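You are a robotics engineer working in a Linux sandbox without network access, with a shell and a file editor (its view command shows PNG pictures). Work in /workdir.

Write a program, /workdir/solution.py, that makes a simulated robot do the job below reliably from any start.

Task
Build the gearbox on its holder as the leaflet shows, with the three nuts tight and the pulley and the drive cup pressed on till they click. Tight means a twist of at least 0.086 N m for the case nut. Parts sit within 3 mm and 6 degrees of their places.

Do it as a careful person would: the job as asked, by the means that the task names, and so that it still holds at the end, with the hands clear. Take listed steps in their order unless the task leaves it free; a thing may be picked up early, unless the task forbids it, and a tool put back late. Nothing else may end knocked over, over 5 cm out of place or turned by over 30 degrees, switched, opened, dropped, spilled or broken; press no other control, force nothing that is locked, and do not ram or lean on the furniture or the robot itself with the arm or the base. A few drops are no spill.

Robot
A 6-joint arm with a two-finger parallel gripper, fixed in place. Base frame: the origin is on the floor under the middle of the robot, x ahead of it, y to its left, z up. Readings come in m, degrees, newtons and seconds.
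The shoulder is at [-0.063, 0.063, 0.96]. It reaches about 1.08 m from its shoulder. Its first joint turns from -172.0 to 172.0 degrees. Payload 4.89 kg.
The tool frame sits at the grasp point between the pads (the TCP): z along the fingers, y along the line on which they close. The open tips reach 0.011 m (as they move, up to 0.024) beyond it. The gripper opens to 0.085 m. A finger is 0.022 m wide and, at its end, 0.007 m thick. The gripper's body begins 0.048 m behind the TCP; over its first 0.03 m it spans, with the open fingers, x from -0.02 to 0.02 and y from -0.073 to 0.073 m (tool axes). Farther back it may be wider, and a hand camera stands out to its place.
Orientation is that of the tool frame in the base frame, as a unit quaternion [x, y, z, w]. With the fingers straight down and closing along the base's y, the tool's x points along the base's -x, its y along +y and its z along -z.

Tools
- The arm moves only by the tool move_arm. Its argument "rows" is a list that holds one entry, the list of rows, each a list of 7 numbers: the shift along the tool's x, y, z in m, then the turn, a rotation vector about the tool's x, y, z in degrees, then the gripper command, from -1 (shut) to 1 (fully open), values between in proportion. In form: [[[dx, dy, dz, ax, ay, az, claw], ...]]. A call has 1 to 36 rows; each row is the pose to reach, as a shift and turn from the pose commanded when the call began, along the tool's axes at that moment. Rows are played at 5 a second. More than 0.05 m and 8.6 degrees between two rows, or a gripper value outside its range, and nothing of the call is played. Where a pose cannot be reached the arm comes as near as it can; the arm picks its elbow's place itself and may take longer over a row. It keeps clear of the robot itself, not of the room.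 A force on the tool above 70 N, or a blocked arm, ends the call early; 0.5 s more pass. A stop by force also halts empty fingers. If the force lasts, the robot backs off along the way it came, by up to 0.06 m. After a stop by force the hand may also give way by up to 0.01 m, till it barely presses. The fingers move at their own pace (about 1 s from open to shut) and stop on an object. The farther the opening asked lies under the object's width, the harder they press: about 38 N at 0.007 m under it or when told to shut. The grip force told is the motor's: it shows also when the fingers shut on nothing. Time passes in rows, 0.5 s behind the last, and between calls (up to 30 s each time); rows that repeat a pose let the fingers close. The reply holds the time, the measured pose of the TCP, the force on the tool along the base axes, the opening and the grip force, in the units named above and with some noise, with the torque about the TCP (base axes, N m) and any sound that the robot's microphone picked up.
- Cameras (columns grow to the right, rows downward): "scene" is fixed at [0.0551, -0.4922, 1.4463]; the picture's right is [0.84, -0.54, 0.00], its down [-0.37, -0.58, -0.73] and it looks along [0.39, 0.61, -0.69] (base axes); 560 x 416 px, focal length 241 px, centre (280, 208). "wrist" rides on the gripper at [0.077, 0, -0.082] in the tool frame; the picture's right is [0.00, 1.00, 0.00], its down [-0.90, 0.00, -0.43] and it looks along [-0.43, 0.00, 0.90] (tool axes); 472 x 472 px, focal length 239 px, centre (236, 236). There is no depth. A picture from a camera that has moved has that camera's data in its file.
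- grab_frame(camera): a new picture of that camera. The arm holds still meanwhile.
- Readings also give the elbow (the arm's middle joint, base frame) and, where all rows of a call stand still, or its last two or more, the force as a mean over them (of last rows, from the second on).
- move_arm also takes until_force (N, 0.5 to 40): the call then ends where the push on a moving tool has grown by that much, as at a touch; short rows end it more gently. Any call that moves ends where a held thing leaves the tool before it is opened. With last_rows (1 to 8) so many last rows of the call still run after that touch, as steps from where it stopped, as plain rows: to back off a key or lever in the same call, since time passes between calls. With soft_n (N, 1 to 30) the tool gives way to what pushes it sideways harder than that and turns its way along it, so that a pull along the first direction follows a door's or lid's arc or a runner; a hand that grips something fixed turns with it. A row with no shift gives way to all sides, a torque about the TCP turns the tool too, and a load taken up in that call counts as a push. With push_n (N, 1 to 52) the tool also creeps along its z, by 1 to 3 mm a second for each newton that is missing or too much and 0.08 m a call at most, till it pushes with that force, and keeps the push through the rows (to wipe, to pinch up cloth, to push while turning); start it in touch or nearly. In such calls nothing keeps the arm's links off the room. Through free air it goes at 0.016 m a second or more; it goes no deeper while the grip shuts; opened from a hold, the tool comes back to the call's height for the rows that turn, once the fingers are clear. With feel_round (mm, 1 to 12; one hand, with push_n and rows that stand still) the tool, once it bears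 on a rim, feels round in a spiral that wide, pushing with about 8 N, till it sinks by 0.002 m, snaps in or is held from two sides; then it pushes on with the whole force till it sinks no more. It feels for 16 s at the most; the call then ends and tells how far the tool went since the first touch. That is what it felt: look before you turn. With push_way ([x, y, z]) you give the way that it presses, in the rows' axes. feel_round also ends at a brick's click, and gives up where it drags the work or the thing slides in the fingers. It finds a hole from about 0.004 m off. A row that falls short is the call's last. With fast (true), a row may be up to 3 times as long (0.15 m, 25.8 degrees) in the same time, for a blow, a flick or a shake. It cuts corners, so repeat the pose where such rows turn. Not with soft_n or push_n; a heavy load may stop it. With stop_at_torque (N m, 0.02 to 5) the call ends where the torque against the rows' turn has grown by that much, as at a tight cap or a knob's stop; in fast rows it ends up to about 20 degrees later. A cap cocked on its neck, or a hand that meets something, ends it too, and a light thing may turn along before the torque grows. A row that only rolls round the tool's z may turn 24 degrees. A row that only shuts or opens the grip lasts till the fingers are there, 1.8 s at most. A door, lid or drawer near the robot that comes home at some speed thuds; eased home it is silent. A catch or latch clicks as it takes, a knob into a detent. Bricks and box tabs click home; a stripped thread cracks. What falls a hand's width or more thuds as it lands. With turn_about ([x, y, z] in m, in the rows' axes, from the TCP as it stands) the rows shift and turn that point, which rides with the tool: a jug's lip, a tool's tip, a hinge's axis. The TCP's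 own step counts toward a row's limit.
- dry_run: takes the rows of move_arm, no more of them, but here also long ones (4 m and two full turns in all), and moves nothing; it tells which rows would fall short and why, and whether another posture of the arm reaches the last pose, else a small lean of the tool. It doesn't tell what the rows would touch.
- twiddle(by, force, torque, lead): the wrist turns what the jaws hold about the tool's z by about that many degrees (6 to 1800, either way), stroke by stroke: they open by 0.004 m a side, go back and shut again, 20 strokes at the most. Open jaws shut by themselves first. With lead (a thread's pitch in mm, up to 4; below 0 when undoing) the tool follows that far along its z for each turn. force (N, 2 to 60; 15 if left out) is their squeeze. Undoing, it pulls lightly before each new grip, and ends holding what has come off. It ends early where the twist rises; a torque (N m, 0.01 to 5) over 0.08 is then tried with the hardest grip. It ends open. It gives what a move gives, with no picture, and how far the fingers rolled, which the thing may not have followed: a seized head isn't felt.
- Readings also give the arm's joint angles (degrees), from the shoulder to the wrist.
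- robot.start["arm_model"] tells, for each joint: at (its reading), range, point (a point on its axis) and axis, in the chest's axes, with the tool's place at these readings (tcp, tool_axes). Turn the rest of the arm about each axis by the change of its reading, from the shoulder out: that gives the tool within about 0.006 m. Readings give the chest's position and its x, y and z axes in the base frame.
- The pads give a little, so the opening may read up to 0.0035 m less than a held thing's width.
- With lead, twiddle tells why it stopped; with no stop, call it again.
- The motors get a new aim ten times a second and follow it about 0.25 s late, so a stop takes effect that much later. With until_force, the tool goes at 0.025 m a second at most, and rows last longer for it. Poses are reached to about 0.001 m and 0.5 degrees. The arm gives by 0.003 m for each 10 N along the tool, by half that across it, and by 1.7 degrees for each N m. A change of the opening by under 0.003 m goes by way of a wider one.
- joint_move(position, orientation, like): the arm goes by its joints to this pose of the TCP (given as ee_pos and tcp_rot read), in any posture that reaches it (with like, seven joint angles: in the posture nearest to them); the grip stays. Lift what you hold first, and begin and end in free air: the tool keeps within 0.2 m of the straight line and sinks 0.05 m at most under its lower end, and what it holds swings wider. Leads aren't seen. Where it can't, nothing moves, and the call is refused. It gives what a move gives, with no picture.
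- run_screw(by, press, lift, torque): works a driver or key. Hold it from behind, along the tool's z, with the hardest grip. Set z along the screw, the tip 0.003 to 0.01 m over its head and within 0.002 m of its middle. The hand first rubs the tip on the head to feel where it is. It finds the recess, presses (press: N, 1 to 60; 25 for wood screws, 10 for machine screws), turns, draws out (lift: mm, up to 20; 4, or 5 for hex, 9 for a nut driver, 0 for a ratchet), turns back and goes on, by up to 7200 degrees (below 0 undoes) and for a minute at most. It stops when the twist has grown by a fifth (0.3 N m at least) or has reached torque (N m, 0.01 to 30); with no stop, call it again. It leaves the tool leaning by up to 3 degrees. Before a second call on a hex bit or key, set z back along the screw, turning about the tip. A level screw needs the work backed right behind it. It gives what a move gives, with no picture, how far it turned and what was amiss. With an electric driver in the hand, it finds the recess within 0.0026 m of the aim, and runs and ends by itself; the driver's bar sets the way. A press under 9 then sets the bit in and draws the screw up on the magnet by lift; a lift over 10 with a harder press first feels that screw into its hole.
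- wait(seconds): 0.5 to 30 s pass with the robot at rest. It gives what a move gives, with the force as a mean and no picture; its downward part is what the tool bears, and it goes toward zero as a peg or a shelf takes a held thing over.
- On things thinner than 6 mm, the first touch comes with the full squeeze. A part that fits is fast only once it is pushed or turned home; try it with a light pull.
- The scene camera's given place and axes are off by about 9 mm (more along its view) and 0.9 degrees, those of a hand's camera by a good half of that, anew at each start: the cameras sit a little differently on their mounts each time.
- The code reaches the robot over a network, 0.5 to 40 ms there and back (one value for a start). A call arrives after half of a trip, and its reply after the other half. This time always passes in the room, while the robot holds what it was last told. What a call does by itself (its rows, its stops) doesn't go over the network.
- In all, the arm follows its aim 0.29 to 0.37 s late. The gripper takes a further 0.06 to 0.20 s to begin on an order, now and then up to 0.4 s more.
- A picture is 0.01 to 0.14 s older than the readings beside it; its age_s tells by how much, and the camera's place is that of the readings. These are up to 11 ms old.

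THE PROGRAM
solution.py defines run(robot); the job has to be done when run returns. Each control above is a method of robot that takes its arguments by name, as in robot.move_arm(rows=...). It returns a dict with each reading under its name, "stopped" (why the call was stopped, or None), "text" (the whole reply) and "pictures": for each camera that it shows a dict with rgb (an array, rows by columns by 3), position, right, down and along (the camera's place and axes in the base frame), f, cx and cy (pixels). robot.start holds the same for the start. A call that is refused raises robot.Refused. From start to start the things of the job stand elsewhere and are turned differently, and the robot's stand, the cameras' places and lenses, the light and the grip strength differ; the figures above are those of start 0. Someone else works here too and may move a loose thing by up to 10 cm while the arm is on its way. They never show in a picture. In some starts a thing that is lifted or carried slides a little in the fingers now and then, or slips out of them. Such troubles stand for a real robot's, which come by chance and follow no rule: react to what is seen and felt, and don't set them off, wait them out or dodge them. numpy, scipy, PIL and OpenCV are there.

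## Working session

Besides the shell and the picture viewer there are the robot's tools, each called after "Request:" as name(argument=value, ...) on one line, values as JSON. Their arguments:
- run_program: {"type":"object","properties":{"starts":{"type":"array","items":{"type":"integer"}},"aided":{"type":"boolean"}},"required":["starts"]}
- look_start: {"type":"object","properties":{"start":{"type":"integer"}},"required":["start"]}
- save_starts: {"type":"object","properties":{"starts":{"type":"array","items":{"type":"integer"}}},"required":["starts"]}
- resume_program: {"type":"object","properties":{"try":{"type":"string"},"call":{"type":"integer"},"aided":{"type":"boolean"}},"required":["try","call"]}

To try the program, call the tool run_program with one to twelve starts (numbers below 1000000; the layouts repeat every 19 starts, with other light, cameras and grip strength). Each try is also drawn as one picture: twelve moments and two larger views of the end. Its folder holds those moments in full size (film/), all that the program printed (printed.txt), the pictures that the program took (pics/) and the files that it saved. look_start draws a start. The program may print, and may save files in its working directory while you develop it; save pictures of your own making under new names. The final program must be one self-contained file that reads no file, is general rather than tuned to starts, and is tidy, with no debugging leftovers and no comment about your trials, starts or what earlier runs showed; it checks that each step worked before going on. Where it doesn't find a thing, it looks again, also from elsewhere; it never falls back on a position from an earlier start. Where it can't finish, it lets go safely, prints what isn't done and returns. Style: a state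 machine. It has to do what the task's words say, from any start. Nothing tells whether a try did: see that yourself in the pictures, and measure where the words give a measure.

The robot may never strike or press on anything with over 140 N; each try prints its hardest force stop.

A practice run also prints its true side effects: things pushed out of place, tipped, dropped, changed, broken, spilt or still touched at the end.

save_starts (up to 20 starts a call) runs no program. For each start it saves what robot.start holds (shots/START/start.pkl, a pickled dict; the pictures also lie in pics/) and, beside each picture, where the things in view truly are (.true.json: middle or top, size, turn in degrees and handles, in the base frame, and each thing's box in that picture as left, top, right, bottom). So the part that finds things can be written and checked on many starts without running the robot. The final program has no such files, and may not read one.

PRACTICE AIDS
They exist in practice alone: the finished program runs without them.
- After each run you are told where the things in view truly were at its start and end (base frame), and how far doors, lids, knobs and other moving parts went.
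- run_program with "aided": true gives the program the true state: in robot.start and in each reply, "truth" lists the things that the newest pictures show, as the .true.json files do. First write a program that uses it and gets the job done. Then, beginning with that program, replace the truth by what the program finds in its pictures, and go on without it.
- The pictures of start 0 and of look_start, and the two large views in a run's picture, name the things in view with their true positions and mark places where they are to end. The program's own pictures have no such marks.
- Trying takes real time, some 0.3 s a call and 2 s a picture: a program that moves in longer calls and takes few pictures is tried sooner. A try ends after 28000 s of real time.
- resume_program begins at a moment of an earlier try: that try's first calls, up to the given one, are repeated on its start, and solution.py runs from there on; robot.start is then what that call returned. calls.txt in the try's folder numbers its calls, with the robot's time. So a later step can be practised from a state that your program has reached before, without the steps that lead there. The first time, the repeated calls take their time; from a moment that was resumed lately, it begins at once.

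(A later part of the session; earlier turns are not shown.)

Request:
run_program(starts=[301,302,303,304,305,306,307,308,309,310,311,312], aided=false)

```text
start 301: the program ran to its end; ended at 1305 s after 611 calls; force stops 0; side effects: none; picture: runs/032_start301/film.png
truly, at the start (base frame, m): lower gear case middle [0.486, 0.137, 0.762], turned -36.0 degrees; upper gear case middle [0.442, 0.299, 0.751], turned 77.0 degrees; differential gear middle [0.583, 0.356, 0.764], turned -84.0 degrees; large bearing carrier middle [0.691, 0.079, 0.748], turned 110.0 degrees; idler gear middle [0.71, 0.266, 0.758], turned 9.0 degrees; small bearing carrier middle [0.663, 0.148, 0.748], turned -147.0 degrees; small ball bearing middle [0.749, 0.209, 0.745], turned 165.0 degrees; top shaft middle [0.77, 0.173, 0.765], turned 5.0 degrees; small bearing carrier middle [0.776, 0.089, 0.748], turned 119.0 degrees; case nut middle [0.559, 0.236, 0.75], turned 124.0 degrees; case nut middle [0.456, 0.032, 0.748], turned -105.0 degrees; belt pulley middle [0.768, 0.294, 0.748], turned 27.0 degrees; drive cup middle [0.601, 0.01, 0.755], turned -178.0 degrees; stripped gear middle [0.648, -0.195, 0.759], turned -90.0 degrees; foam wheel middle [0.633, -0.36, 0.826], turned -90.0 degrees; new gear middle [0.633, -0.36, 0.796], turned -90.0 degrees
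truly, at the end (base frame, m): lower gear case middle [0.633, 0.254, 0.77], turned -91.0 degrees; upper gear case middle [0.633, 0.254, 0.771], turned -91.0 degrees; large bearing carrier middle [0.633, 0.286, 0.783], turned -154.0 degrees; small bearing carrier middle [0.633, 0.254, 0.783], turned -63.0 degrees; small bearing carrier middle [0.633, 0.23, 0.783], turned -147.0 degrees; case nut middle [0.612, 0.268, 0.789], turned 130.0 degrees; case nut middle [0.632, 0.204, 0.789], turned 34.0 degrees; case nut middle [0.653, 0.268, 0.789], turned -169.0 degrees; belt pulley middle [0.633, 0.23, 0.796], turned 110.0 degrees; drive cup middle [0.633, 0.286, 0.803], turned -68.0 degrees; leaflet middle [0.944, 0.289, 0.873], turned -88.0 degrees
The gearbox is built.

start 302: the program ran to its end; ended at 1396 s after 742 calls; force stops 0; side effects: none; picture: runs/032_start302/film.png
truly, at the start (base frame, m): lower gear case middle [0.641, 0.514, 0.762], turned -112.0 degrees; upper gear case middle [0.768, 0.121, 0.753], turned -13.0 degrees; large ball bearing middle [0.456, 0.399, 0.743], turned -37.0 degrees; differential gear middle [0.668, 0.632, 0.765], turned -119.0 degrees; large bearing carrier middle [0.72, 0.216, 0.748], turned 27.0 degrees; idler gear middle [0.846, 0.217, 0.758], turned 63.0 degrees; small bearing carrier middle [0.654, 0.008, 0.748], turned 115.0 degrees; small ball bearing middle [0.492, 0.539, 0.743], turned -122.0 degrees; top shaft middle [0.626, 0.237, 0.765], turned 169.0 degrees; small bearing carrier middle [0.767, 0.358, 0.748], turned -8.0 degrees; case nut middle [0.519, 0.268, 0.748], turned -83.0 degrees; case nut middle [0.683, 0.15, 0.75], turned 173.0 degrees; belt pulley middle [0.864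, 0.534, 0.748], turned 120.0 degrees; drive cup middle [0.848, 0.39, 0.755], turned 160.0 degrees
truly, at the end (base frame, m): lower gear case middle [0.683, 0.354, 0.77], turned -90.0 degrees; upper gear case middle [0.683, 0.353, 0.771], turned -90.0 degrees; large bearing carrier middle [0.683, 0.385, 0.783], turned 113.0 degrees; small bearing carrier middle [0.683, 0.352, 0.783], turned -149.0 degrees; small bearing carrier middle [0.683, 0.329, 0.783], turned 57.0 degrees; case nut middle [0.663, 0.368, 0.789], turned 7.0 degrees; case nut middle [0.704, 0.368, 0.789], turned -175.0 degrees; case nut middle [0.683, 0.304, 0.789], turned -125.0 degrees; belt pulley middle [0.684, 0.329, 0.796], turned -144.0 degrees; drive cup middle [0.683, 0.386, 0.803], turned -128.0 degrees; leaflet middle [0.995, 0.404, 0.873], turned -90.0 degrees
pick: the case nut is not where it was
The gearbox is built.

start 303: the program ran to its end; ended at 1580 s after 787 calls; force stops 0; side effects: none; picture: runs/032_start303/film.png
truly, at the start (base frame, m): lower gear case middle [0.187, 0.688, 0.762], turned 67.0 degrees; upper gear case middle [0.35, 0.373, 0.753], turned 3.0 degrees; large ball bearing middle [0.124, 0.749, 0.745], turned 2.0 degrees; differential gear middle [0.218, 0.846, 0.764], turned -132.0 degrees; large bearing carrier middle [0.223, 0.592, 0.748], turned 170.0 degrees; idler gear middle [0.363, 0.541, 0.766], turned 59.0 degrees; small bearing carrier middle [0.469, 0.492, 0.748], turned -65.0 degrees; small ball bearing middle [0.064, 0.778, 0.743], turned 90.0 degrees; top shaft middle [0.39, 0.755, 0.765], turned 41.0 degrees; small bearing carrier middle [0.489, 0.545, 0.748], turned 27.0 degrees; case nut middle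 [0.419, 0.454, 0.75], turned 118.0 degrees; belt pulley middle [0.512, 0.399, 0.748], turned 175.0 degrees; drive cup middle [0.591, 0.522, 0.755], turned 171.0 degrees; stripped gear middle [0.667, 0.25, 0.759], turned -45.0 degrees; foam wheel middle [0.773, 0.122, 0.826], turned -45.0 degrees; new gear middle [0.773, 0.122, 0.796], turned -45.0 degrees
truly, at the end (base frame, m): lower gear case middle [0.339, 0.556, 0.77], turned -45.0 degrees; upper gear case middle [0.339, 0.557, 0.771], turned -45.0 degrees; large bearing carrier middle [0.316, 0.579, 0.783], turned -124.0 degrees; small bearing carrier middle [0.339, 0.556, 0.783], turned 30.0 degrees; small bearing carrier middle [0.356, 0.54, 0.783], turned 112.0 degrees; case nut middle [0.315, 0.552, 0.789], turned -123.0 degrees; case nut middle [0.344, 0.581, 0.789], turned 45.0 degrees; case nut middle [0.374, 0.521, 0.789], turned 25.0 degrees; belt pulley middle [0.356, 0.54, 0.796], turned -62.0 degrees; drive cup middle [0.316, 0.58, 0.803], turned -92.0 degrees; leaflet middle [0.504, 0.828, 0.873], turned -46.0 degrees
insert: the small bearing slipped out of the fingers
check: the small bearing does not sit in its place
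insert: the belt pulley slipped out of the fingers
The gearbox is built.

start 304: the program ran to its end; ended at 1243 s after 608 calls; force stops 0; side effects: none; picture: runs/032_start304/film.png
truly, at the start (base frame, m): lower gear case middle [0.552, 0.575, 0.762], turned -7.0 degrees; upper gear case middle [0.454, 0.082, 0.752], turned 157.0 degrees; large ball bearing middle [0.419, 0.307, 0.743], turned 112.0 degrees; differential gear middle [0.727, 0.533, 0.765], turned 99.0 degrees; large bearing carrier middle [0.504, 0.327, 0.748], turned -11.0 degrees; small ball bearing middle [0.587, 0.498, 0.745], turned -140.0 degrees; idler gear middle [0.612, 0.2, 0.758], turned -97.0 degrees; small bearing carrier middle [0.585, 0.032, 0.748], turned -143.0 degrees; small ball bearing middle [0.665, 0.289, 0.745], turned -96.0 degrees; top shaft middle [0.701, 0.329, 0.765], turned 70.0 degrees; small bearing carrier middle [0.485, 0.188, 0.748], turned -20.0 degrees; case nut middle [0.685, 0.232, 0.75], turned 16.0 degrees; case nut middle [0.58, 0.447, 0.75], turned 145.0 degrees; case nut middle [0.745, 0.216, 0.75], turned 55.0 degrees; belt pulley middle [0.592, 0.109, 0.748], turned 20.0 degrees; drive cup middle [0.695, 0.084, 0.755], turned 40.0 degrees
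truly, at the end (base frame, m): lower gear case middle [0.583, 0.304, 0.77], turned -90.0 degrees; upper gear case middle [0.583, 0.304, 0.771], turned -90.0 degrees; large bearing carrier middle [0.583, 0.336, 0.783], turned 54.0 degrees; small bearing carrier middle [0.583, 0.28, 0.783], turned -33.0 degrees; small bearing carrier middle [0.583, 0.304, 0.783], turned 67.0 degrees; case nut middle [0.603, 0.318, 0.789], turned -65.0 degrees; case nut middle [0.562, 0.318, 0.789], turned 132.0 degrees; case nut middle [0.582, 0.254, 0.789], turned 105.0 degrees; belt pulley middle [0.583, 0.28, 0.796], turned 109.0 degrees; drive cup middle [0.583, 0.336, 0.803], turned 131.0 degrees; leaflet middle [0.896, 0.303, 0.873], turned -90.0 degrees
The gearbox is built.

start 305: the program ran to its end; ended at 1265 s after 647 calls; force stops 0; side effects: none; picture: runs/032_start305/film.png
truly, at the start (base frame, m): lower gear case middle [0.497, 0.528, 0.762], turned -5.0 degrees; upper gear case middle [0.6, 0.009, 0.753], turned 171.0 degrees; large ball bearing middle [0.677, 0.2, 0.745], turned 100.0 degrees; differential gear middle [0.661, 0.277, 0.765], turned 98.0 degrees; idler gear middle [0.669, 0.118, 0.758], turned 78.0 degrees; small bearing carrier middle [0.726, 0.265, 0.748], turned 53.0 degrees; case nut middle [0.529, 0.175, 0.75], turned -87.0 degrees; case nut middle [0.722, 0.144, 0.75], turned -153.0 degrees; case nut middle [0.722, 0.306, 0.75], turned 167.0 degrees; drive cup middle [0.607, 0.151, 0.755], turned -105.0 degrees; stripped gear middle [0.598, -0.145, 0.759], turned -90.0 degrees; foam wheel middle [0.583, -0.31, 0.826], turned -90.0 degrees; new gear middle [0.583, -0.31, 0.796], turned -90.0 degrees; leaflet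 middle [0.889, -0.31, 0.873], turned -90.0 degrees
truly, at the end (base frame, m): lower gear case middle [0.583, 0.304, 0.77], turned -91.0 degrees; upper gear case middle [0.582, 0.304, 0.771], turned -90.0 degrees; large bearing carrier middle [0.583, 0.336, 0.783], turned -101.0 degrees; small bearing carrier middle [0.582, 0.28, 0.783], turned 57.0 degrees; small bearing carrier middle [0.582, 0.303, 0.783], turned 87.0 degrees; case nut middle [0.562, 0.318, 0.789], turned -85.0 degrees; case nut middle [0.582, 0.254, 0.789], turned -92.0 degrees; case nut middle [0.603, 0.318, 0.789], turned 76.0 degrees; belt pulley middle [0.583, 0.28, 0.796], turned 172.0 degrees; drive cup middle [0.583, 0.336, 0.803], turned -16.0 degrees; leaflet middle [0.898, 0.335, 0.873], turned -89.0 degrees
The gearbox is built.

start 306: the program ran to its end; ended at 1503 s after 752 calls; force stops 0; side effects: none; picture: runs/032_start306/film.png
truly, at the start (base frame, m): lower gear case middle [0.237, -0.546, 0.762], turned -39.0 degrees; upper gear case middle [0.47, -0.861, 0.753], turned -30.0 degrees; large ball bearing middle [0.468, -0.773, 0.745], turned -79.0 degrees; differential gear middle [0.446, -0.441, 0.764], turned 50.0 degrees; large bearing carrier middle [0.208, -0.651, 0.746], turned 15.0 degrees; small ball bearing middle [0.364, -0.535, 0.745], turned -112.0 degrees; idler gear middle [0.39, -0.461, 0.758], turned -8.0 degrees; small bearing carrier middle [0.518, -0.671, 0.748], turned 154.0 degrees; small ball bearing middle [0.537, -0.608, 0.745], turned 126.0 degrees; top shaft middle [0.474, -0.648, 0.765], turned 5.0 degrees; small bearing carrier middle [0.36, -0.823, 0.748], turned 157.0 degrees; case nut middle [0.473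, -0.341, 0.748], turned -44.0 degrees; case nut middle [0.471, -0.719, 0.75], turned 125.0 degrees; case nut middle [0.397, -0.96, 0.75], turned -130.0 degrees; belt pulley middle [0.291, -0.898, 0.748], turned -174.0 degrees; drive cup middle [0.215, -0.714, 0.753], turned 157.0 degrees
truly, at the end (base frame, m): lower gear case middle [0.383, -0.696, 0.77], turned -91.0 degrees; upper gear case middle [0.383, -0.696, 0.771], turned -91.0 degrees; large bearing carrier middle [0.383, -0.664, 0.783], turned 14.0 degrees; small bearing carrier middle [0.383, -0.72, 0.783], turned 131.0 degrees; small bearing carrier middle [0.383, -0.697, 0.783], turned 143.0 degrees; case nut middle [0.404, -0.682, 0.789], turned -47.0 degrees; case nut middle [0.363, -0.682, 0.789], turned 25.0 degrees; case nut middle [0.383, -0.746, 0.789], turned -85.0 degrees; belt pulley middle [0.383, -0.72, 0.796], turned -179.0 degrees; drive cup middle [0.383, -0.664, 0.803], turned 158.0 degrees; leaflet middle [0.7, -0.699, 0.873], turned -89.0 degrees
pick: the fingers met something beside the differential gear
pick: the small carrier is not where it was
The gearbox is built.

start 307: the program ran to its end; ended at 1482 s after 757 calls; force stops 0; side effects: none; picture: runs/032_start307/film.png
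truly, at the start (base frame, m): lower gear case middle [0.604, 0.583, 0.762], turned 47.0 degrees; upper gear case middle [0.723, 0.235, 0.753], turned 75.0 degrees; large ball bearing middle [0.625, 0.243, 0.745], turned -41.0 degrees; differential gear middle [0.842, 0.647, 0.765], turned 76.0 degrees; large bearing carrier middle [0.836, 0.478, 0.748], turned 158.0 degrees; small ball bearing middle [0.608, 0.385, 0.745], turned -146.0 degrees; idler gear middle [0.831, 0.274, 0.758], turned 139.0 degrees; small bearing carrier middle [0.771, 0.335, 0.748], turned -114.0 degrees; small ball bearing middle [0.7, 0.549, 0.745], turned 161.0 degrees; top shaft middle [0.782, 0.387, 0.765], turned -80.0 degrees; small bearing carrier middle [0.785, 0.116, 0.748], turned 53.0 degrees; case nut middle [0.507, 0.403, 0.748], turned 119.0 degrees; case nut middle [0.854, 0.589, 0.75], turned 15.0 degrees; case nut middle [0.632, 0.194, 0.75], turned 162.0 degrees; belt pulley middle [0.541, 0.346, 0.746], turned -14.0 degrees; drive cup middle [0.807, 0.211, 0.755], turned -139.0 degrees
truly, at the end (base frame, m): lower gear case middle [0.683, 0.354, 0.77], turned -91.0 degrees; upper gear case middle [0.683, 0.354, 0.771], turned -91.0 degrees; large bearing carrier middle [0.683, 0.386, 0.783], turned -122.0 degrees; small bearing carrier middle [0.683, 0.33, 0.783], turned -34.0 degrees; small bearing carrier middle [0.682, 0.353, 0.783], turned 150.0 degrees; case nut middle [0.703, 0.368, 0.789], turned 26.0 degrees; case nut middle [0.682, 0.304, 0.789], turned 38.0 degrees; case nut middle [0.662, 0.368, 0.789], turned 160.0 degrees; belt pulley middle [0.683, 0.33, 0.796], turned 56.0 degrees; drive cup middle [0.683, 0.386, 0.803], turned -51.0 degrees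; leaflet middle [1.0, 0.317, 0.873], turned -89.0 degrees
insert: the lower case slipped out of the fingers
set_aside: the case nut slipped out of the fingers
The gearbox is built.

start 308: the program ran to its end; ended at 1269 s after 668 calls; force stops 0; side effects: none; picture: runs/032_start308/film.png
truly, at the start (base frame, m): lower gear case middle [0.55, 0.32, 0.762], turned 48.0 degrees; upper gear case middle [0.547, 0.017, 0.752], turned 11.0 degrees; large ball bearing middle [0.574, 0.437, 0.745], turned -22.0 degrees; differential gear middle [0.699, 0.391, 0.765], turned 179.0 degrees; large bearing carrier middle [0.77, 0.176, 0.748], turned -9.0 degrees; small ball bearing middle [0.804, 0.245, 0.745], turned -108.0 degrees; idler gear middle [0.522, 0.462, 0.756], turned 56.0 degrees; small bearing carrier middle [0.72, -0.016, 0.748], turned -100.0 degrees; small ball bearing middle [0.839, 0.343, 0.745], turned 40.0 degrees; top shaft middle [0.63, 0.198, 0.765], turned 77.0 degrees; case nut middle [0.841, 0.265, 0.75], turned -17.0 degrees; case nut middle [0.647, -0.097, 0.748], turned 110.0 degrees; belt pulley middle [0.669, 0.089, 0.748], turned -83.0 degrees; drive cup middle [0.658, 0.037, 0.755], turned -56.0 degrees
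truly, at the end (base frame, m): lower gear case middle [0.683, 0.204, 0.77], turned -91.0 degrees; upper gear case middle [0.683, 0.204, 0.771], turned -91.0 degrees; large bearing carrier middle [0.683, 0.236, 0.783], turned 74.0 degrees; small bearing carrier middle [0.683, 0.18, 0.783], turned -13.0 degrees; small bearing carrier middle [0.683, 0.203, 0.783], turned -165.0 degrees; case nut middle [0.662, 0.218, 0.789], turned -123.0 degrees; case nut middle [0.703, 0.218, 0.789], turned -97.0 degrees; case nut middle [0.682, 0.154, 0.789], turned -169.0 degrees; belt pulley middle [0.683, 0.18, 0.796], turned 21.0 degrees; drive cup middle [0.683, 0.236, 0.803], turned 40.0 degrees; leaflet middle [0.989, 0.21, 0.873], turned -90.0 degrees
The gearbox is built.

start 309: the program ran to its end; ended at 1462 s after 764 calls; force stops 0; side effects: none; picture: runs/032_start309/film.png
truly, at the start (base frame, m): lower gear case middle [0.55, 0.498, 0.762], turned 94.0 degrees; upper gear case middle [0.447, 0.197, 0.752], turned -138.0 degrees; large ball bearing middle [0.698, 0.325, 0.745], turned 42.0 degrees; differential gear middle [0.543, 0.352, 0.773], turned 47.0 degrees; large bearing carrier middle [0.417, 0.098, 0.746], turned -61.0 degrees; small ball bearing middle [0.365, 0.363, 0.743], turned -134.0 degrees; idler gear middle [0.398, 0.475, 0.756], turned 117.0 degrees; small bearing carrier middle [0.579, 0.146, 0.748], turned 125.0 degrees; small ball bearing middle [0.53, 0.35, 0.745], turned 73.0 degrees; top shaft middle [0.579, 0.282, 0.773], turned 44.0 degrees; small bearing carrier middle [0.646, 0.188, 0.748], turned -100.0 degrees; case nut middle [0.555, 0.412, 0.75], turned -165.0 degrees; case nut middle [0.438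, 0.409, 0.748], turned -106.0 degrees; belt pulley middle [0.693, 0.247, 0.748], turned 88.0 degrees; drive cup middle [0.513, 0.105, 0.755], turned -13.0 degrees
truly, at the end (base frame, m): lower gear case middle [0.583, 0.304, 0.77], turned -90.0 degrees; upper gear case middle [0.583, 0.304, 0.771], turned -90.0 degrees; large bearing carrier middle [0.583, 0.336, 0.783], turned 36.0 degrees; small bearing carrier middle [0.584, 0.28, 0.783], turned -148.0 degrees; small bearing carrier middle [0.583, 0.303, 0.783], turned -11.0 degrees; case nut middle [0.604, 0.318, 0.789], turned 100.0 degrees; case nut middle [0.583, 0.254, 0.789], turned -79.0 degrees; case nut middle [0.563, 0.318, 0.789], turned 120.0 degrees; belt pulley middle [0.584, 0.28, 0.796], turned 163.0 degrees; drive cup middle [0.583, 0.336, 0.803], turned 87.0 degrees; leaflet middle [0.896, 0.317, 0.873], turned -91.0 degrees
The gearbox is built.

start 310: the program ran to its end; ended at 1389 s after 680 calls; force stops 0; side effects: none; picture: runs/032_start310/film.png
truly, at the start (base frame, m): lower gear case middle [0.458, 0.238, 0.76], turned 11.0 degrees; upper gear case middle [0.686, 0.092, 0.753], turned 148.0 degrees; differential gear middle [0.57, 0.451, 0.765], turned -177.0 degrees; large bearing carrier middle [0.787, 0.385, 0.748], turned -168.0 degrees; idler gear middle [0.668, 0.431, 0.758], turned 67.0 degrees; small bearing carrier middle [0.429, 0.066, 0.746], turned -27.0 degrees; small ball bearing middle [0.574, 0.593, 0.745], turned 46.0 degrees; top shaft middle [0.682, 0.499, 0.765], turned 56.0 degrees; case nut middle [0.58, 0.517, 0.75], turned -31.0 degrees; case nut middle [0.811, 0.466, 0.75], turned 68.0 degrees; drive cup middle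 [0.624, 0.196, 0.755], turned -66.0 degrees
truly, at the end (base frame, m): lower gear case middle [0.633, 0.304, 0.77], turned -90.0 degrees; upper gear case middle [0.633, 0.304, 0.771], turned -91.0 degrees; large bearing carrier middle [0.633, 0.336, 0.783], turned -96.0 degrees; small bearing carrier middle [0.632, 0.28, 0.783], turned 77.0 degrees; small bearing carrier middle [0.633, 0.304, 0.783], turned 36.0 degrees; case nut middle [0.653, 0.318, 0.789], turned -63.0 degrees; case nut middle [0.612, 0.318, 0.789], turned -43.0 degrees; case nut middle [0.632, 0.254, 0.789], turned 108.0 degrees; belt pulley middle [0.633, 0.28, 0.796], turned 71.0 degrees; drive cup middle [0.633, 0.336, 0.803], turned 15.0 degrees; leaflet middle [0.943, 0.288, 0.873], turned -89.0 degrees
pick: the fingers did not close on the small bearing
The gearbox is built.

start 311: the program ran to its end; ended at 1435 s after 714 calls; force stops 0; side effects: none; picture: runs/032_start311/film.png
truly, at the start (base frame, m): lower gear case middle [0.556, -0.471, 0.763], turned -136.0 degrees; upper gear case middle [0.214, -0.948, 0.753], turned -143.0 degrees; large ball bearing middle [0.228, -0.741, 0.745], turned -55.0 degrees; differential gear middle [0.442, -0.734, 0.765], turned 153.0 degrees; large bearing carrier middle [0.372, -0.573, 0.748], turned 14.0 degrees; small ball bearing middle [0.302, -0.65, 0.745], turned 24.0 degrees; small bearing carrier middle [0.374, -0.783, 0.748], turned 104.0 degrees; small ball bearing middle [0.275, -0.578, 0.743], turned -123.0 degrees; top shaft middle [0.331, -0.601, 0.765], turned 41.0 degrees; small bearing carrier middle [0.209, -0.575, 0.746], turned -114.0 degrees; case nut middle [0.372, -0.411, 0.748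], turned -143.0 degrees; case nut middle [0.315, -0.494, 0.748], turned 148.0 degrees; case nut middle [0.446, -0.489, 0.75], turned 56.0 degrees; belt pulley middle [0.339, -0.832, 0.748], turned 172.0 degrees
truly, at the end (base frame, m): lower gear case middle [0.344, -0.692, 0.77], turned -136.0 degrees; upper gear case middle [0.344, -0.692, 0.771], turned -135.0 degrees; large bearing carrier middle [0.367, -0.669, 0.783], turned -49.0 degrees; small bearing carrier middle [0.327, -0.709, 0.783], turned 33.0 degrees; small bearing carrier middle [0.344, -0.693, 0.783], turned -167.0 degrees; case nut middle [0.369, -0.697, 0.789], turned 179.0 degrees; case nut middle [0.309, -0.727, 0.789], turned 58.0 degrees; case nut middle [0.34, -0.668, 0.789], turned 87.0 degrees; belt pulley middle [0.327, -0.709, 0.796], turned 113.0 degrees; drive cup middle [0.367, -0.669, 0.803], turned -127.0 degrees; leaflet middle [0.554, -0.928, 0.873], turned -135.0 degrees
pick: the small bearing is not where it was
set_aside: the upper case slipped out of the fingers
set_aside: the upper case slipped out of the fingers
The gearbox is built.

start 312: the program ran to its end; ended at 1345 s after 671 calls; force stops 0; side effects: none; picture: runs/032_start312/film.png
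truly, at the start (base frame, m): lower gear case middle [0.455, 0.259, 0.762], turned 91.0 degrees; upper gear case middle [0.564, 0.099, 0.753], turned 169.0 degrees; large ball bearing middle [0.384, 0.481, 0.743], turned -95.0 degrees; differential gear middle [0.348, 0.367, 0.763], turned 114.0 degrees; large bearing carrier middle [0.604, 0.2, 0.748], turned 72.0 degrees; small ball bearing middle [0.745, 0.449, 0.745], turned -145.0 degrees; idler gear middle [0.534, 0.464, 0.758], turned 34.0 degrees; small bearing carrier middle [0.353, 0.159, 0.746], turned 137.0 degrees; small ball bearing middle [0.506, 0.386, 0.745], turned -46.0 degrees; top shaft middle [0.596, 0.42, 0.765], turned 32.0 degrees; small bearing carrier middle [0.454, 0.434, 0.746], turned -140.0 degrees; case nut middle [0.515, 0.191, 0.75], turned -135.0 degrees; case nut middle [0.657, 0.189, 0.75], turned -14.0 degrees; case nut middle [0.636, 0.531, 0.75], turned 14.0 degrees; belt pulley middle [0.716, 0.294, 0.748], turned 39.0 degrees; drive cup middle [0.711, 0.249, 0.755], turned 138.0 degrees
truly, at the end (base frame, m): lower gear case middle [0.583, 0.304, 0.77], turned -90.0 degrees; upper gear case middle [0.583, 0.304, 0.771], turned -90.0 degrees; large bearing carrier middle [0.583, 0.336, 0.783], turned 158.0 degrees; small bearing carrier middle [0.583, 0.28, 0.783], turned -132.0 degrees; small bearing carrier middle [0.582, 0.303, 0.783], turned -79.0 degrees; case nut middle [0.603, 0.318, 0.789], turned 157.0 degrees; case nut middle [0.562, 0.318, 0.789], turned -7.0 degrees; case nut middle [0.583, 0.254, 0.789], turned 84.0 degrees; belt pulley middle [0.583, 0.28, 0.796], turned 112.0 degrees; drive cup middle [0.583, 0.336, 0.803], turned 179.0 degrees; leaflet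 middle [0.889, 0.31, 0.873], turned -90.0 degrees
The gearbox is built.
```

View /workdir/runs/032_start303/film.png

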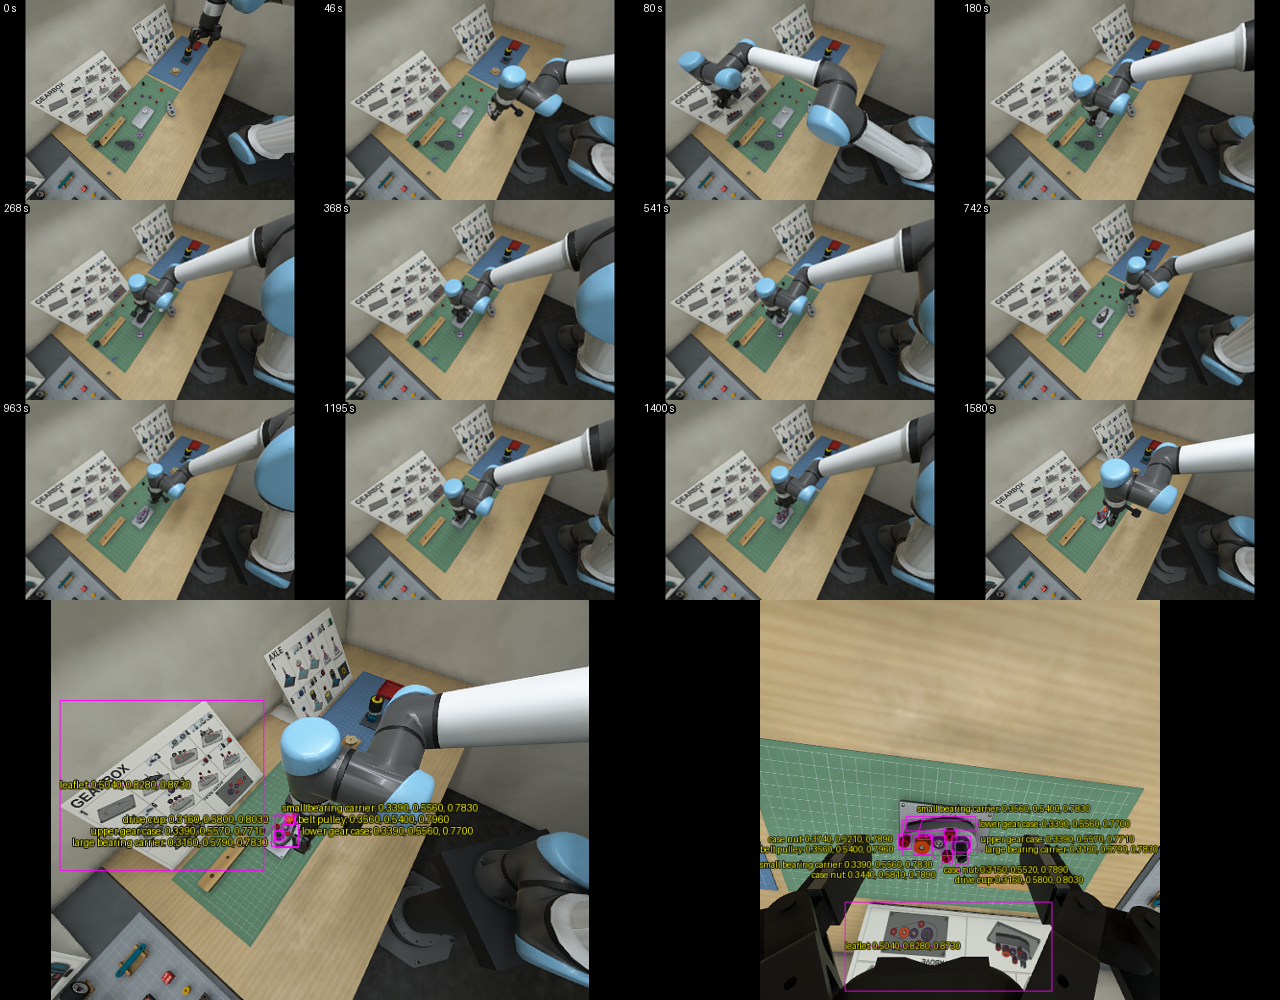

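View /workdir/runs/032_start307/film.png

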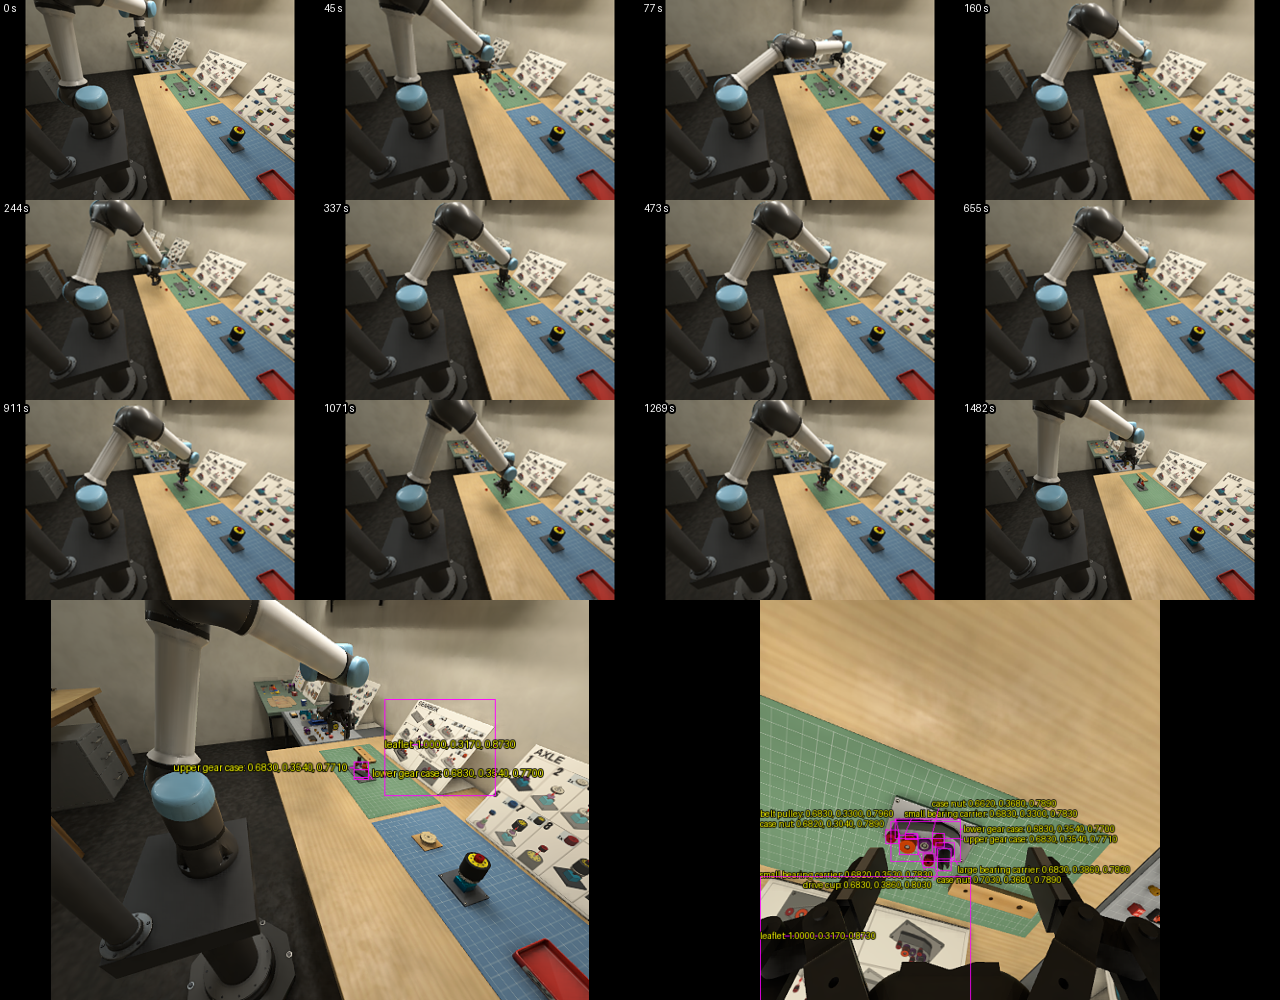

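View /workdir/runs/032_start311/film.png

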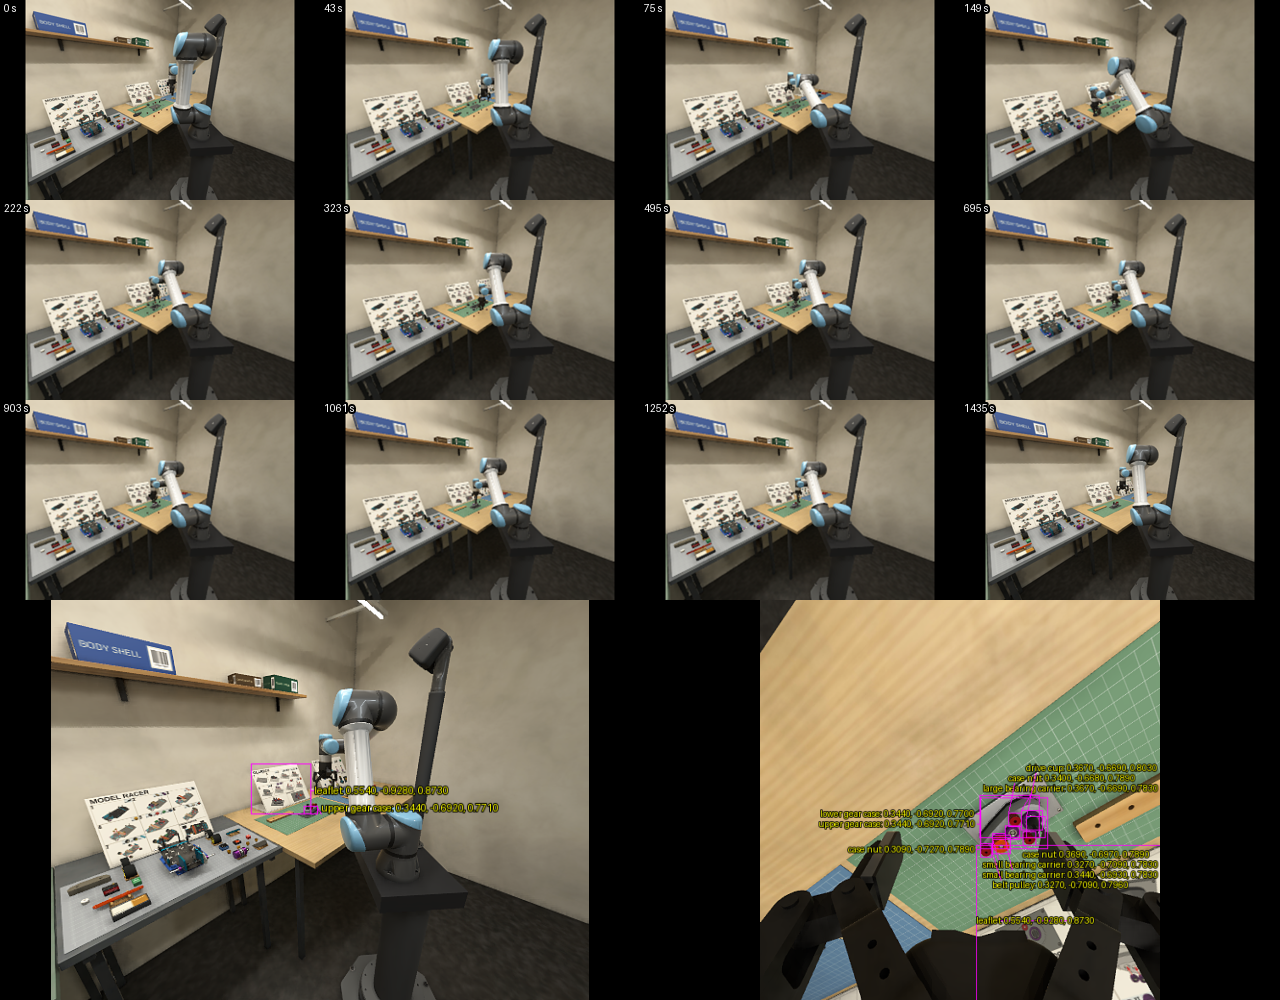

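```bash
cd /workdir && ls runs/032_start311; for s in 303 307 311; do echo "== $s"; cat runs/032_start$s/printed.txt; done; head -c 1500 runs/032_start311/calls.txt; grep -n "slipped out" solution.py
```

```text
calls.txt
film
film.png
pics
printed.txt
solution.py
== 303
insert: the small bearing slipped out of the fingers
check: the small bearing does not sit in its place
insert: the belt pulley slipped out of the fingers
The gearbox is built.
== 307
insert: the lower case slipped out of the fingers
set_aside: the case nut slipped out of the fingers
The gearbox is built.
== 311
pick: the small bearing is not where it was
set_aside: the upper case slipped out of the fingers
set_aside: the upper case slipped out of the fingers
The gearbox is built.
1 7.0 s move_arm
2 7.0 s grab_frame
3 12.2 s move_arm
4 12.2 s grab_frame
5 16.1 s move_arm
6 16.1 s grab_frame
7 20.0 s move_arm
8 20.0 s grab_frame
9 23.9 s move_arm
10 24.0 s grab_frame
11 27.7 s move_arm
12 27.7 s grab_frame
13 31.6 s move_arm
14 31.6 s grab_frame
15 35.7 s move_arm
16 35.8 s grab_frame
17 40.2 s move_arm
18 40.2 s grab_frame
19 43.1 s move_arm
20 43.1 s grab_frame
21 45.8 s move_arm
22 45.8 s grab_frame
23 48.6 s move_arm
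24 48.6 s grab_frame
25 51.1 s move_arm
26 51.1 s grab_frame
27 53.8 s move_arm
28 53.8 s grab_frame
29 56.5 s move_arm
30 56.5 s grab_frame
31 59.5 s move_arm
32 59.5 s grab_frame
33 62.0 s move_arm
34 62.0 s grab_frame
35 64.9 s move_arm
36 65.0 s grab_frame
37 67.6 s move_arm
38 67.7 s grab_frame
39 70.4 s move_arm
40 70.4 s grab_frame
41 72.7 s move_arm
42 72.7 s grab_frame
43 75.4 s move_arm
44 75.4 s grab_frame
45 78.1 s move_arm
46 78.1 s grab_frame
47 80.9 s move_arm
48 80.9 s grab_frame
49 87.0 s move_arm
50 87.1 s grab_frame
51 91.4 s move_arm
52 91.4 s grab_frame
53 95.7 s move_arm
54 95.7 s grab_frame
55 100.0 s move_arm
56 100.1 s grab_frame
57 133.9 s move_arm
58 134.0 s grab_frame
59 136.5 s move_arm
60 138.4 s move_arm
61 138.4 s grab_frame
62 140.6 s move_arm
63 141.5 s move_arm
64 145.5 s move_arm
65 146.4 s move_arm
66 147.3 s move_arm
67 148.2 s move_arm
68 149.1 s move_arm
69 149.9 s move_arm
70 150.8 s move_arm
71 151.7 s move_arm
72 153.4 s move_arm
73 155.7 s move_arm
74 161.2 s move_arm
75 161.2 s grab_frame
76 1270:            raise Slip(f'the {name} slipped out of the fingers', self.pose[:3, 3])
```

```bash
cd /workdir && sed -n 1255,1275p solution.py; grep -n "def " solution.py | sed -n '95,175p'; ls runs/032_start303/pics | head -5; ls runs/032_start303/pics | wc -l;  ls runs/032_start311/pics | wc -l; ls dev
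```

```text
        return self.reaches(tool) and self.bench.has_room(self.solids(tool, gap), room)

    def clearance(self, tool, gap):
        """How high the hand and what it holds are over the holder's top."""
        return min(solid.bottom for solid in self.solids(tool, gap)) - self.bench.top

    # Moving

    def call(self, poses, gaps, **options):
        try:
            ran = super().call(poses, gaps, **options)
        except self.robot.Refused as refusal:
            raise Trouble(f'a move was refused: {refusal}') from refusal
        if self.kind and self.width < max(self.band.width - 6, 0.35 * self.band.width):
            name, self.kind = self.kind.name, None
            raise Slip(f'the {name} slipped out of the fingers', self.pose[:3, 3])
        return ran

    def move(self, pose, pace=20.0):
        """Goes straight to the pose."""
        if not self.glide(divide(straight(self.aim, pose), pace)):
801:    def attitude(self, pose):
807:    def reaches(self, pose, spare=6.0):
816:    def row(self, pose, gap):
820:    def call(self, poses, gaps, **options):
835:    def play(self, poses, **options):
845:    def glide(self, poses):
854:    def crossing(self, start, end):
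858:        def way(share):
864:    def touch(self, pose, force, pace=1.5):
868:    def settle(self, pose, within=0.3):
876:    def grip(self, gap):
896:def leaflet_solid(bench_pose, x0, x1):
901:def best_views(views, point, radius, count=4):
909:def likeness(kind, pose, views, others):
925:def shows_bore(view, cup):
935:    def __init__(self, pose):
944:    def top(self):
948:    def case(self):
952:    def local(self, points):
955:    def height(self, points):
968:    def lower(self, shape, pose):
973:    def is_on_the_work(self, part):
976:    def fixed_gap(self, solid):
980:    def has_room(self, solids, room):
986:    def neighbours(self, point, without=None):
990:    def study(self, view):
996:        def on(area, top, margin):
1019:    def among_edges(self, view, steel):
1030:    def top_view(self, views, area, known):
1048:    def find_leaflet(self, views):
1057:    def find_parts(self, views, area):
1078:    def forget(self, area):
1083:    def missing(self):
1088:    def find_on_holder(self, views):
1097:    def identify(self, kinds, seeds, reach, views, enough=PLAIN_MATCH):
1110:    def try_part(self, kind, attitude, seed, reach, views, others):
1125:    def fit(self, part, views, others):
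1134:    def refit(self, part, views):
1154:    def __init__(self, what, place=None):
1163:def hand_solid(tool, gap):
1167:def same_grip(tool, other):
1172:def resting_lean(kind, pitch):
1177:def closings(part, band):
1185:def fingertip_places(kind, band, pitch):
1190:    def inside_pads(points):
1218:    def for_fitting(cls, kind, closing):
1221:    def frame(self, part):
1229:    def tool(self, part):
1237:    def __init__(self, robot):
1248:    def solids(self, tool, gap, slide=0.0):
1254:    def is_free(self, tool, gap, room):
1257:    def clearance(self, tool, gap):
1263:    def call(self, poses, gaps, **options):
1273:    def move(self, pose, pace=20.0):
1278:    def route(self, goal, gap):
1292:    def travel(self, goal, gap=None):
1306:    def look(self):
1310:    def look_at(self, target, distance, spin=0.0, pitch=0.0):
1322:    def pictures(self, wishes):
1326:    def look_from_above(self, tool, gap):
1334:    def grasps(self, part):
1343:    def depths(self, part, band, closing, pitch, least):
1361:    def ranked(self, families, part):
1369:    def rate(self, grasp, part):
1392:    def pick(self, part, grasp):
1413:    def look_at_held(self):
1421:    def let_go(self):
1431:    def feel(self, top, gap, force):
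1442:    def resting_place(self, kind, band, held, lean, near):
1456:    def is_open(self, point, radius, spare):
1464:    def setting_down(self, kind, band, held, point, lean):
1476:def squared(held, band):
1515:    def __init__(self, robot):
1526:    def bench(self):
1530:    def step(self):
1534:    def seat(self):
1538:    def run(self, state=State.FIND_BENCH):
1545:    def recover(self, state, trouble):
1564:    def find_bench(self):
1583:    def survey(self):
1596:    def look_around(self):
000_scene.json
000_scene.png
000_wrist.json
000_wrist.png
003_wrist.json
232
210
base.py
cal0.py
calls.py
collect.py
d0.npy
d1.npy
dims.py
drops.py
drops_case.py
drops_lower.py
ed.py
geo.py
lib.py
load2.py
main1.py
main2.py
main3.py
main4.py
mk.py
model0.py
mont.py
moved.py
probe.py
probe2.py
proto.py
settle.py
show.sh
t_bench.py
t_bias.py
t_bias2.py
t_blob.py
t_cal.py
t_fake.py
t_find.py
t_fit.py
t_held.py
t_layout.py
t_mem.py
t_plan.py
t_rim.py
t_stuck.py
t_stuck2.py
t_survey.py
t_survey2.py
t_tumble.py
unused.py
verify.py
zlog.py
```

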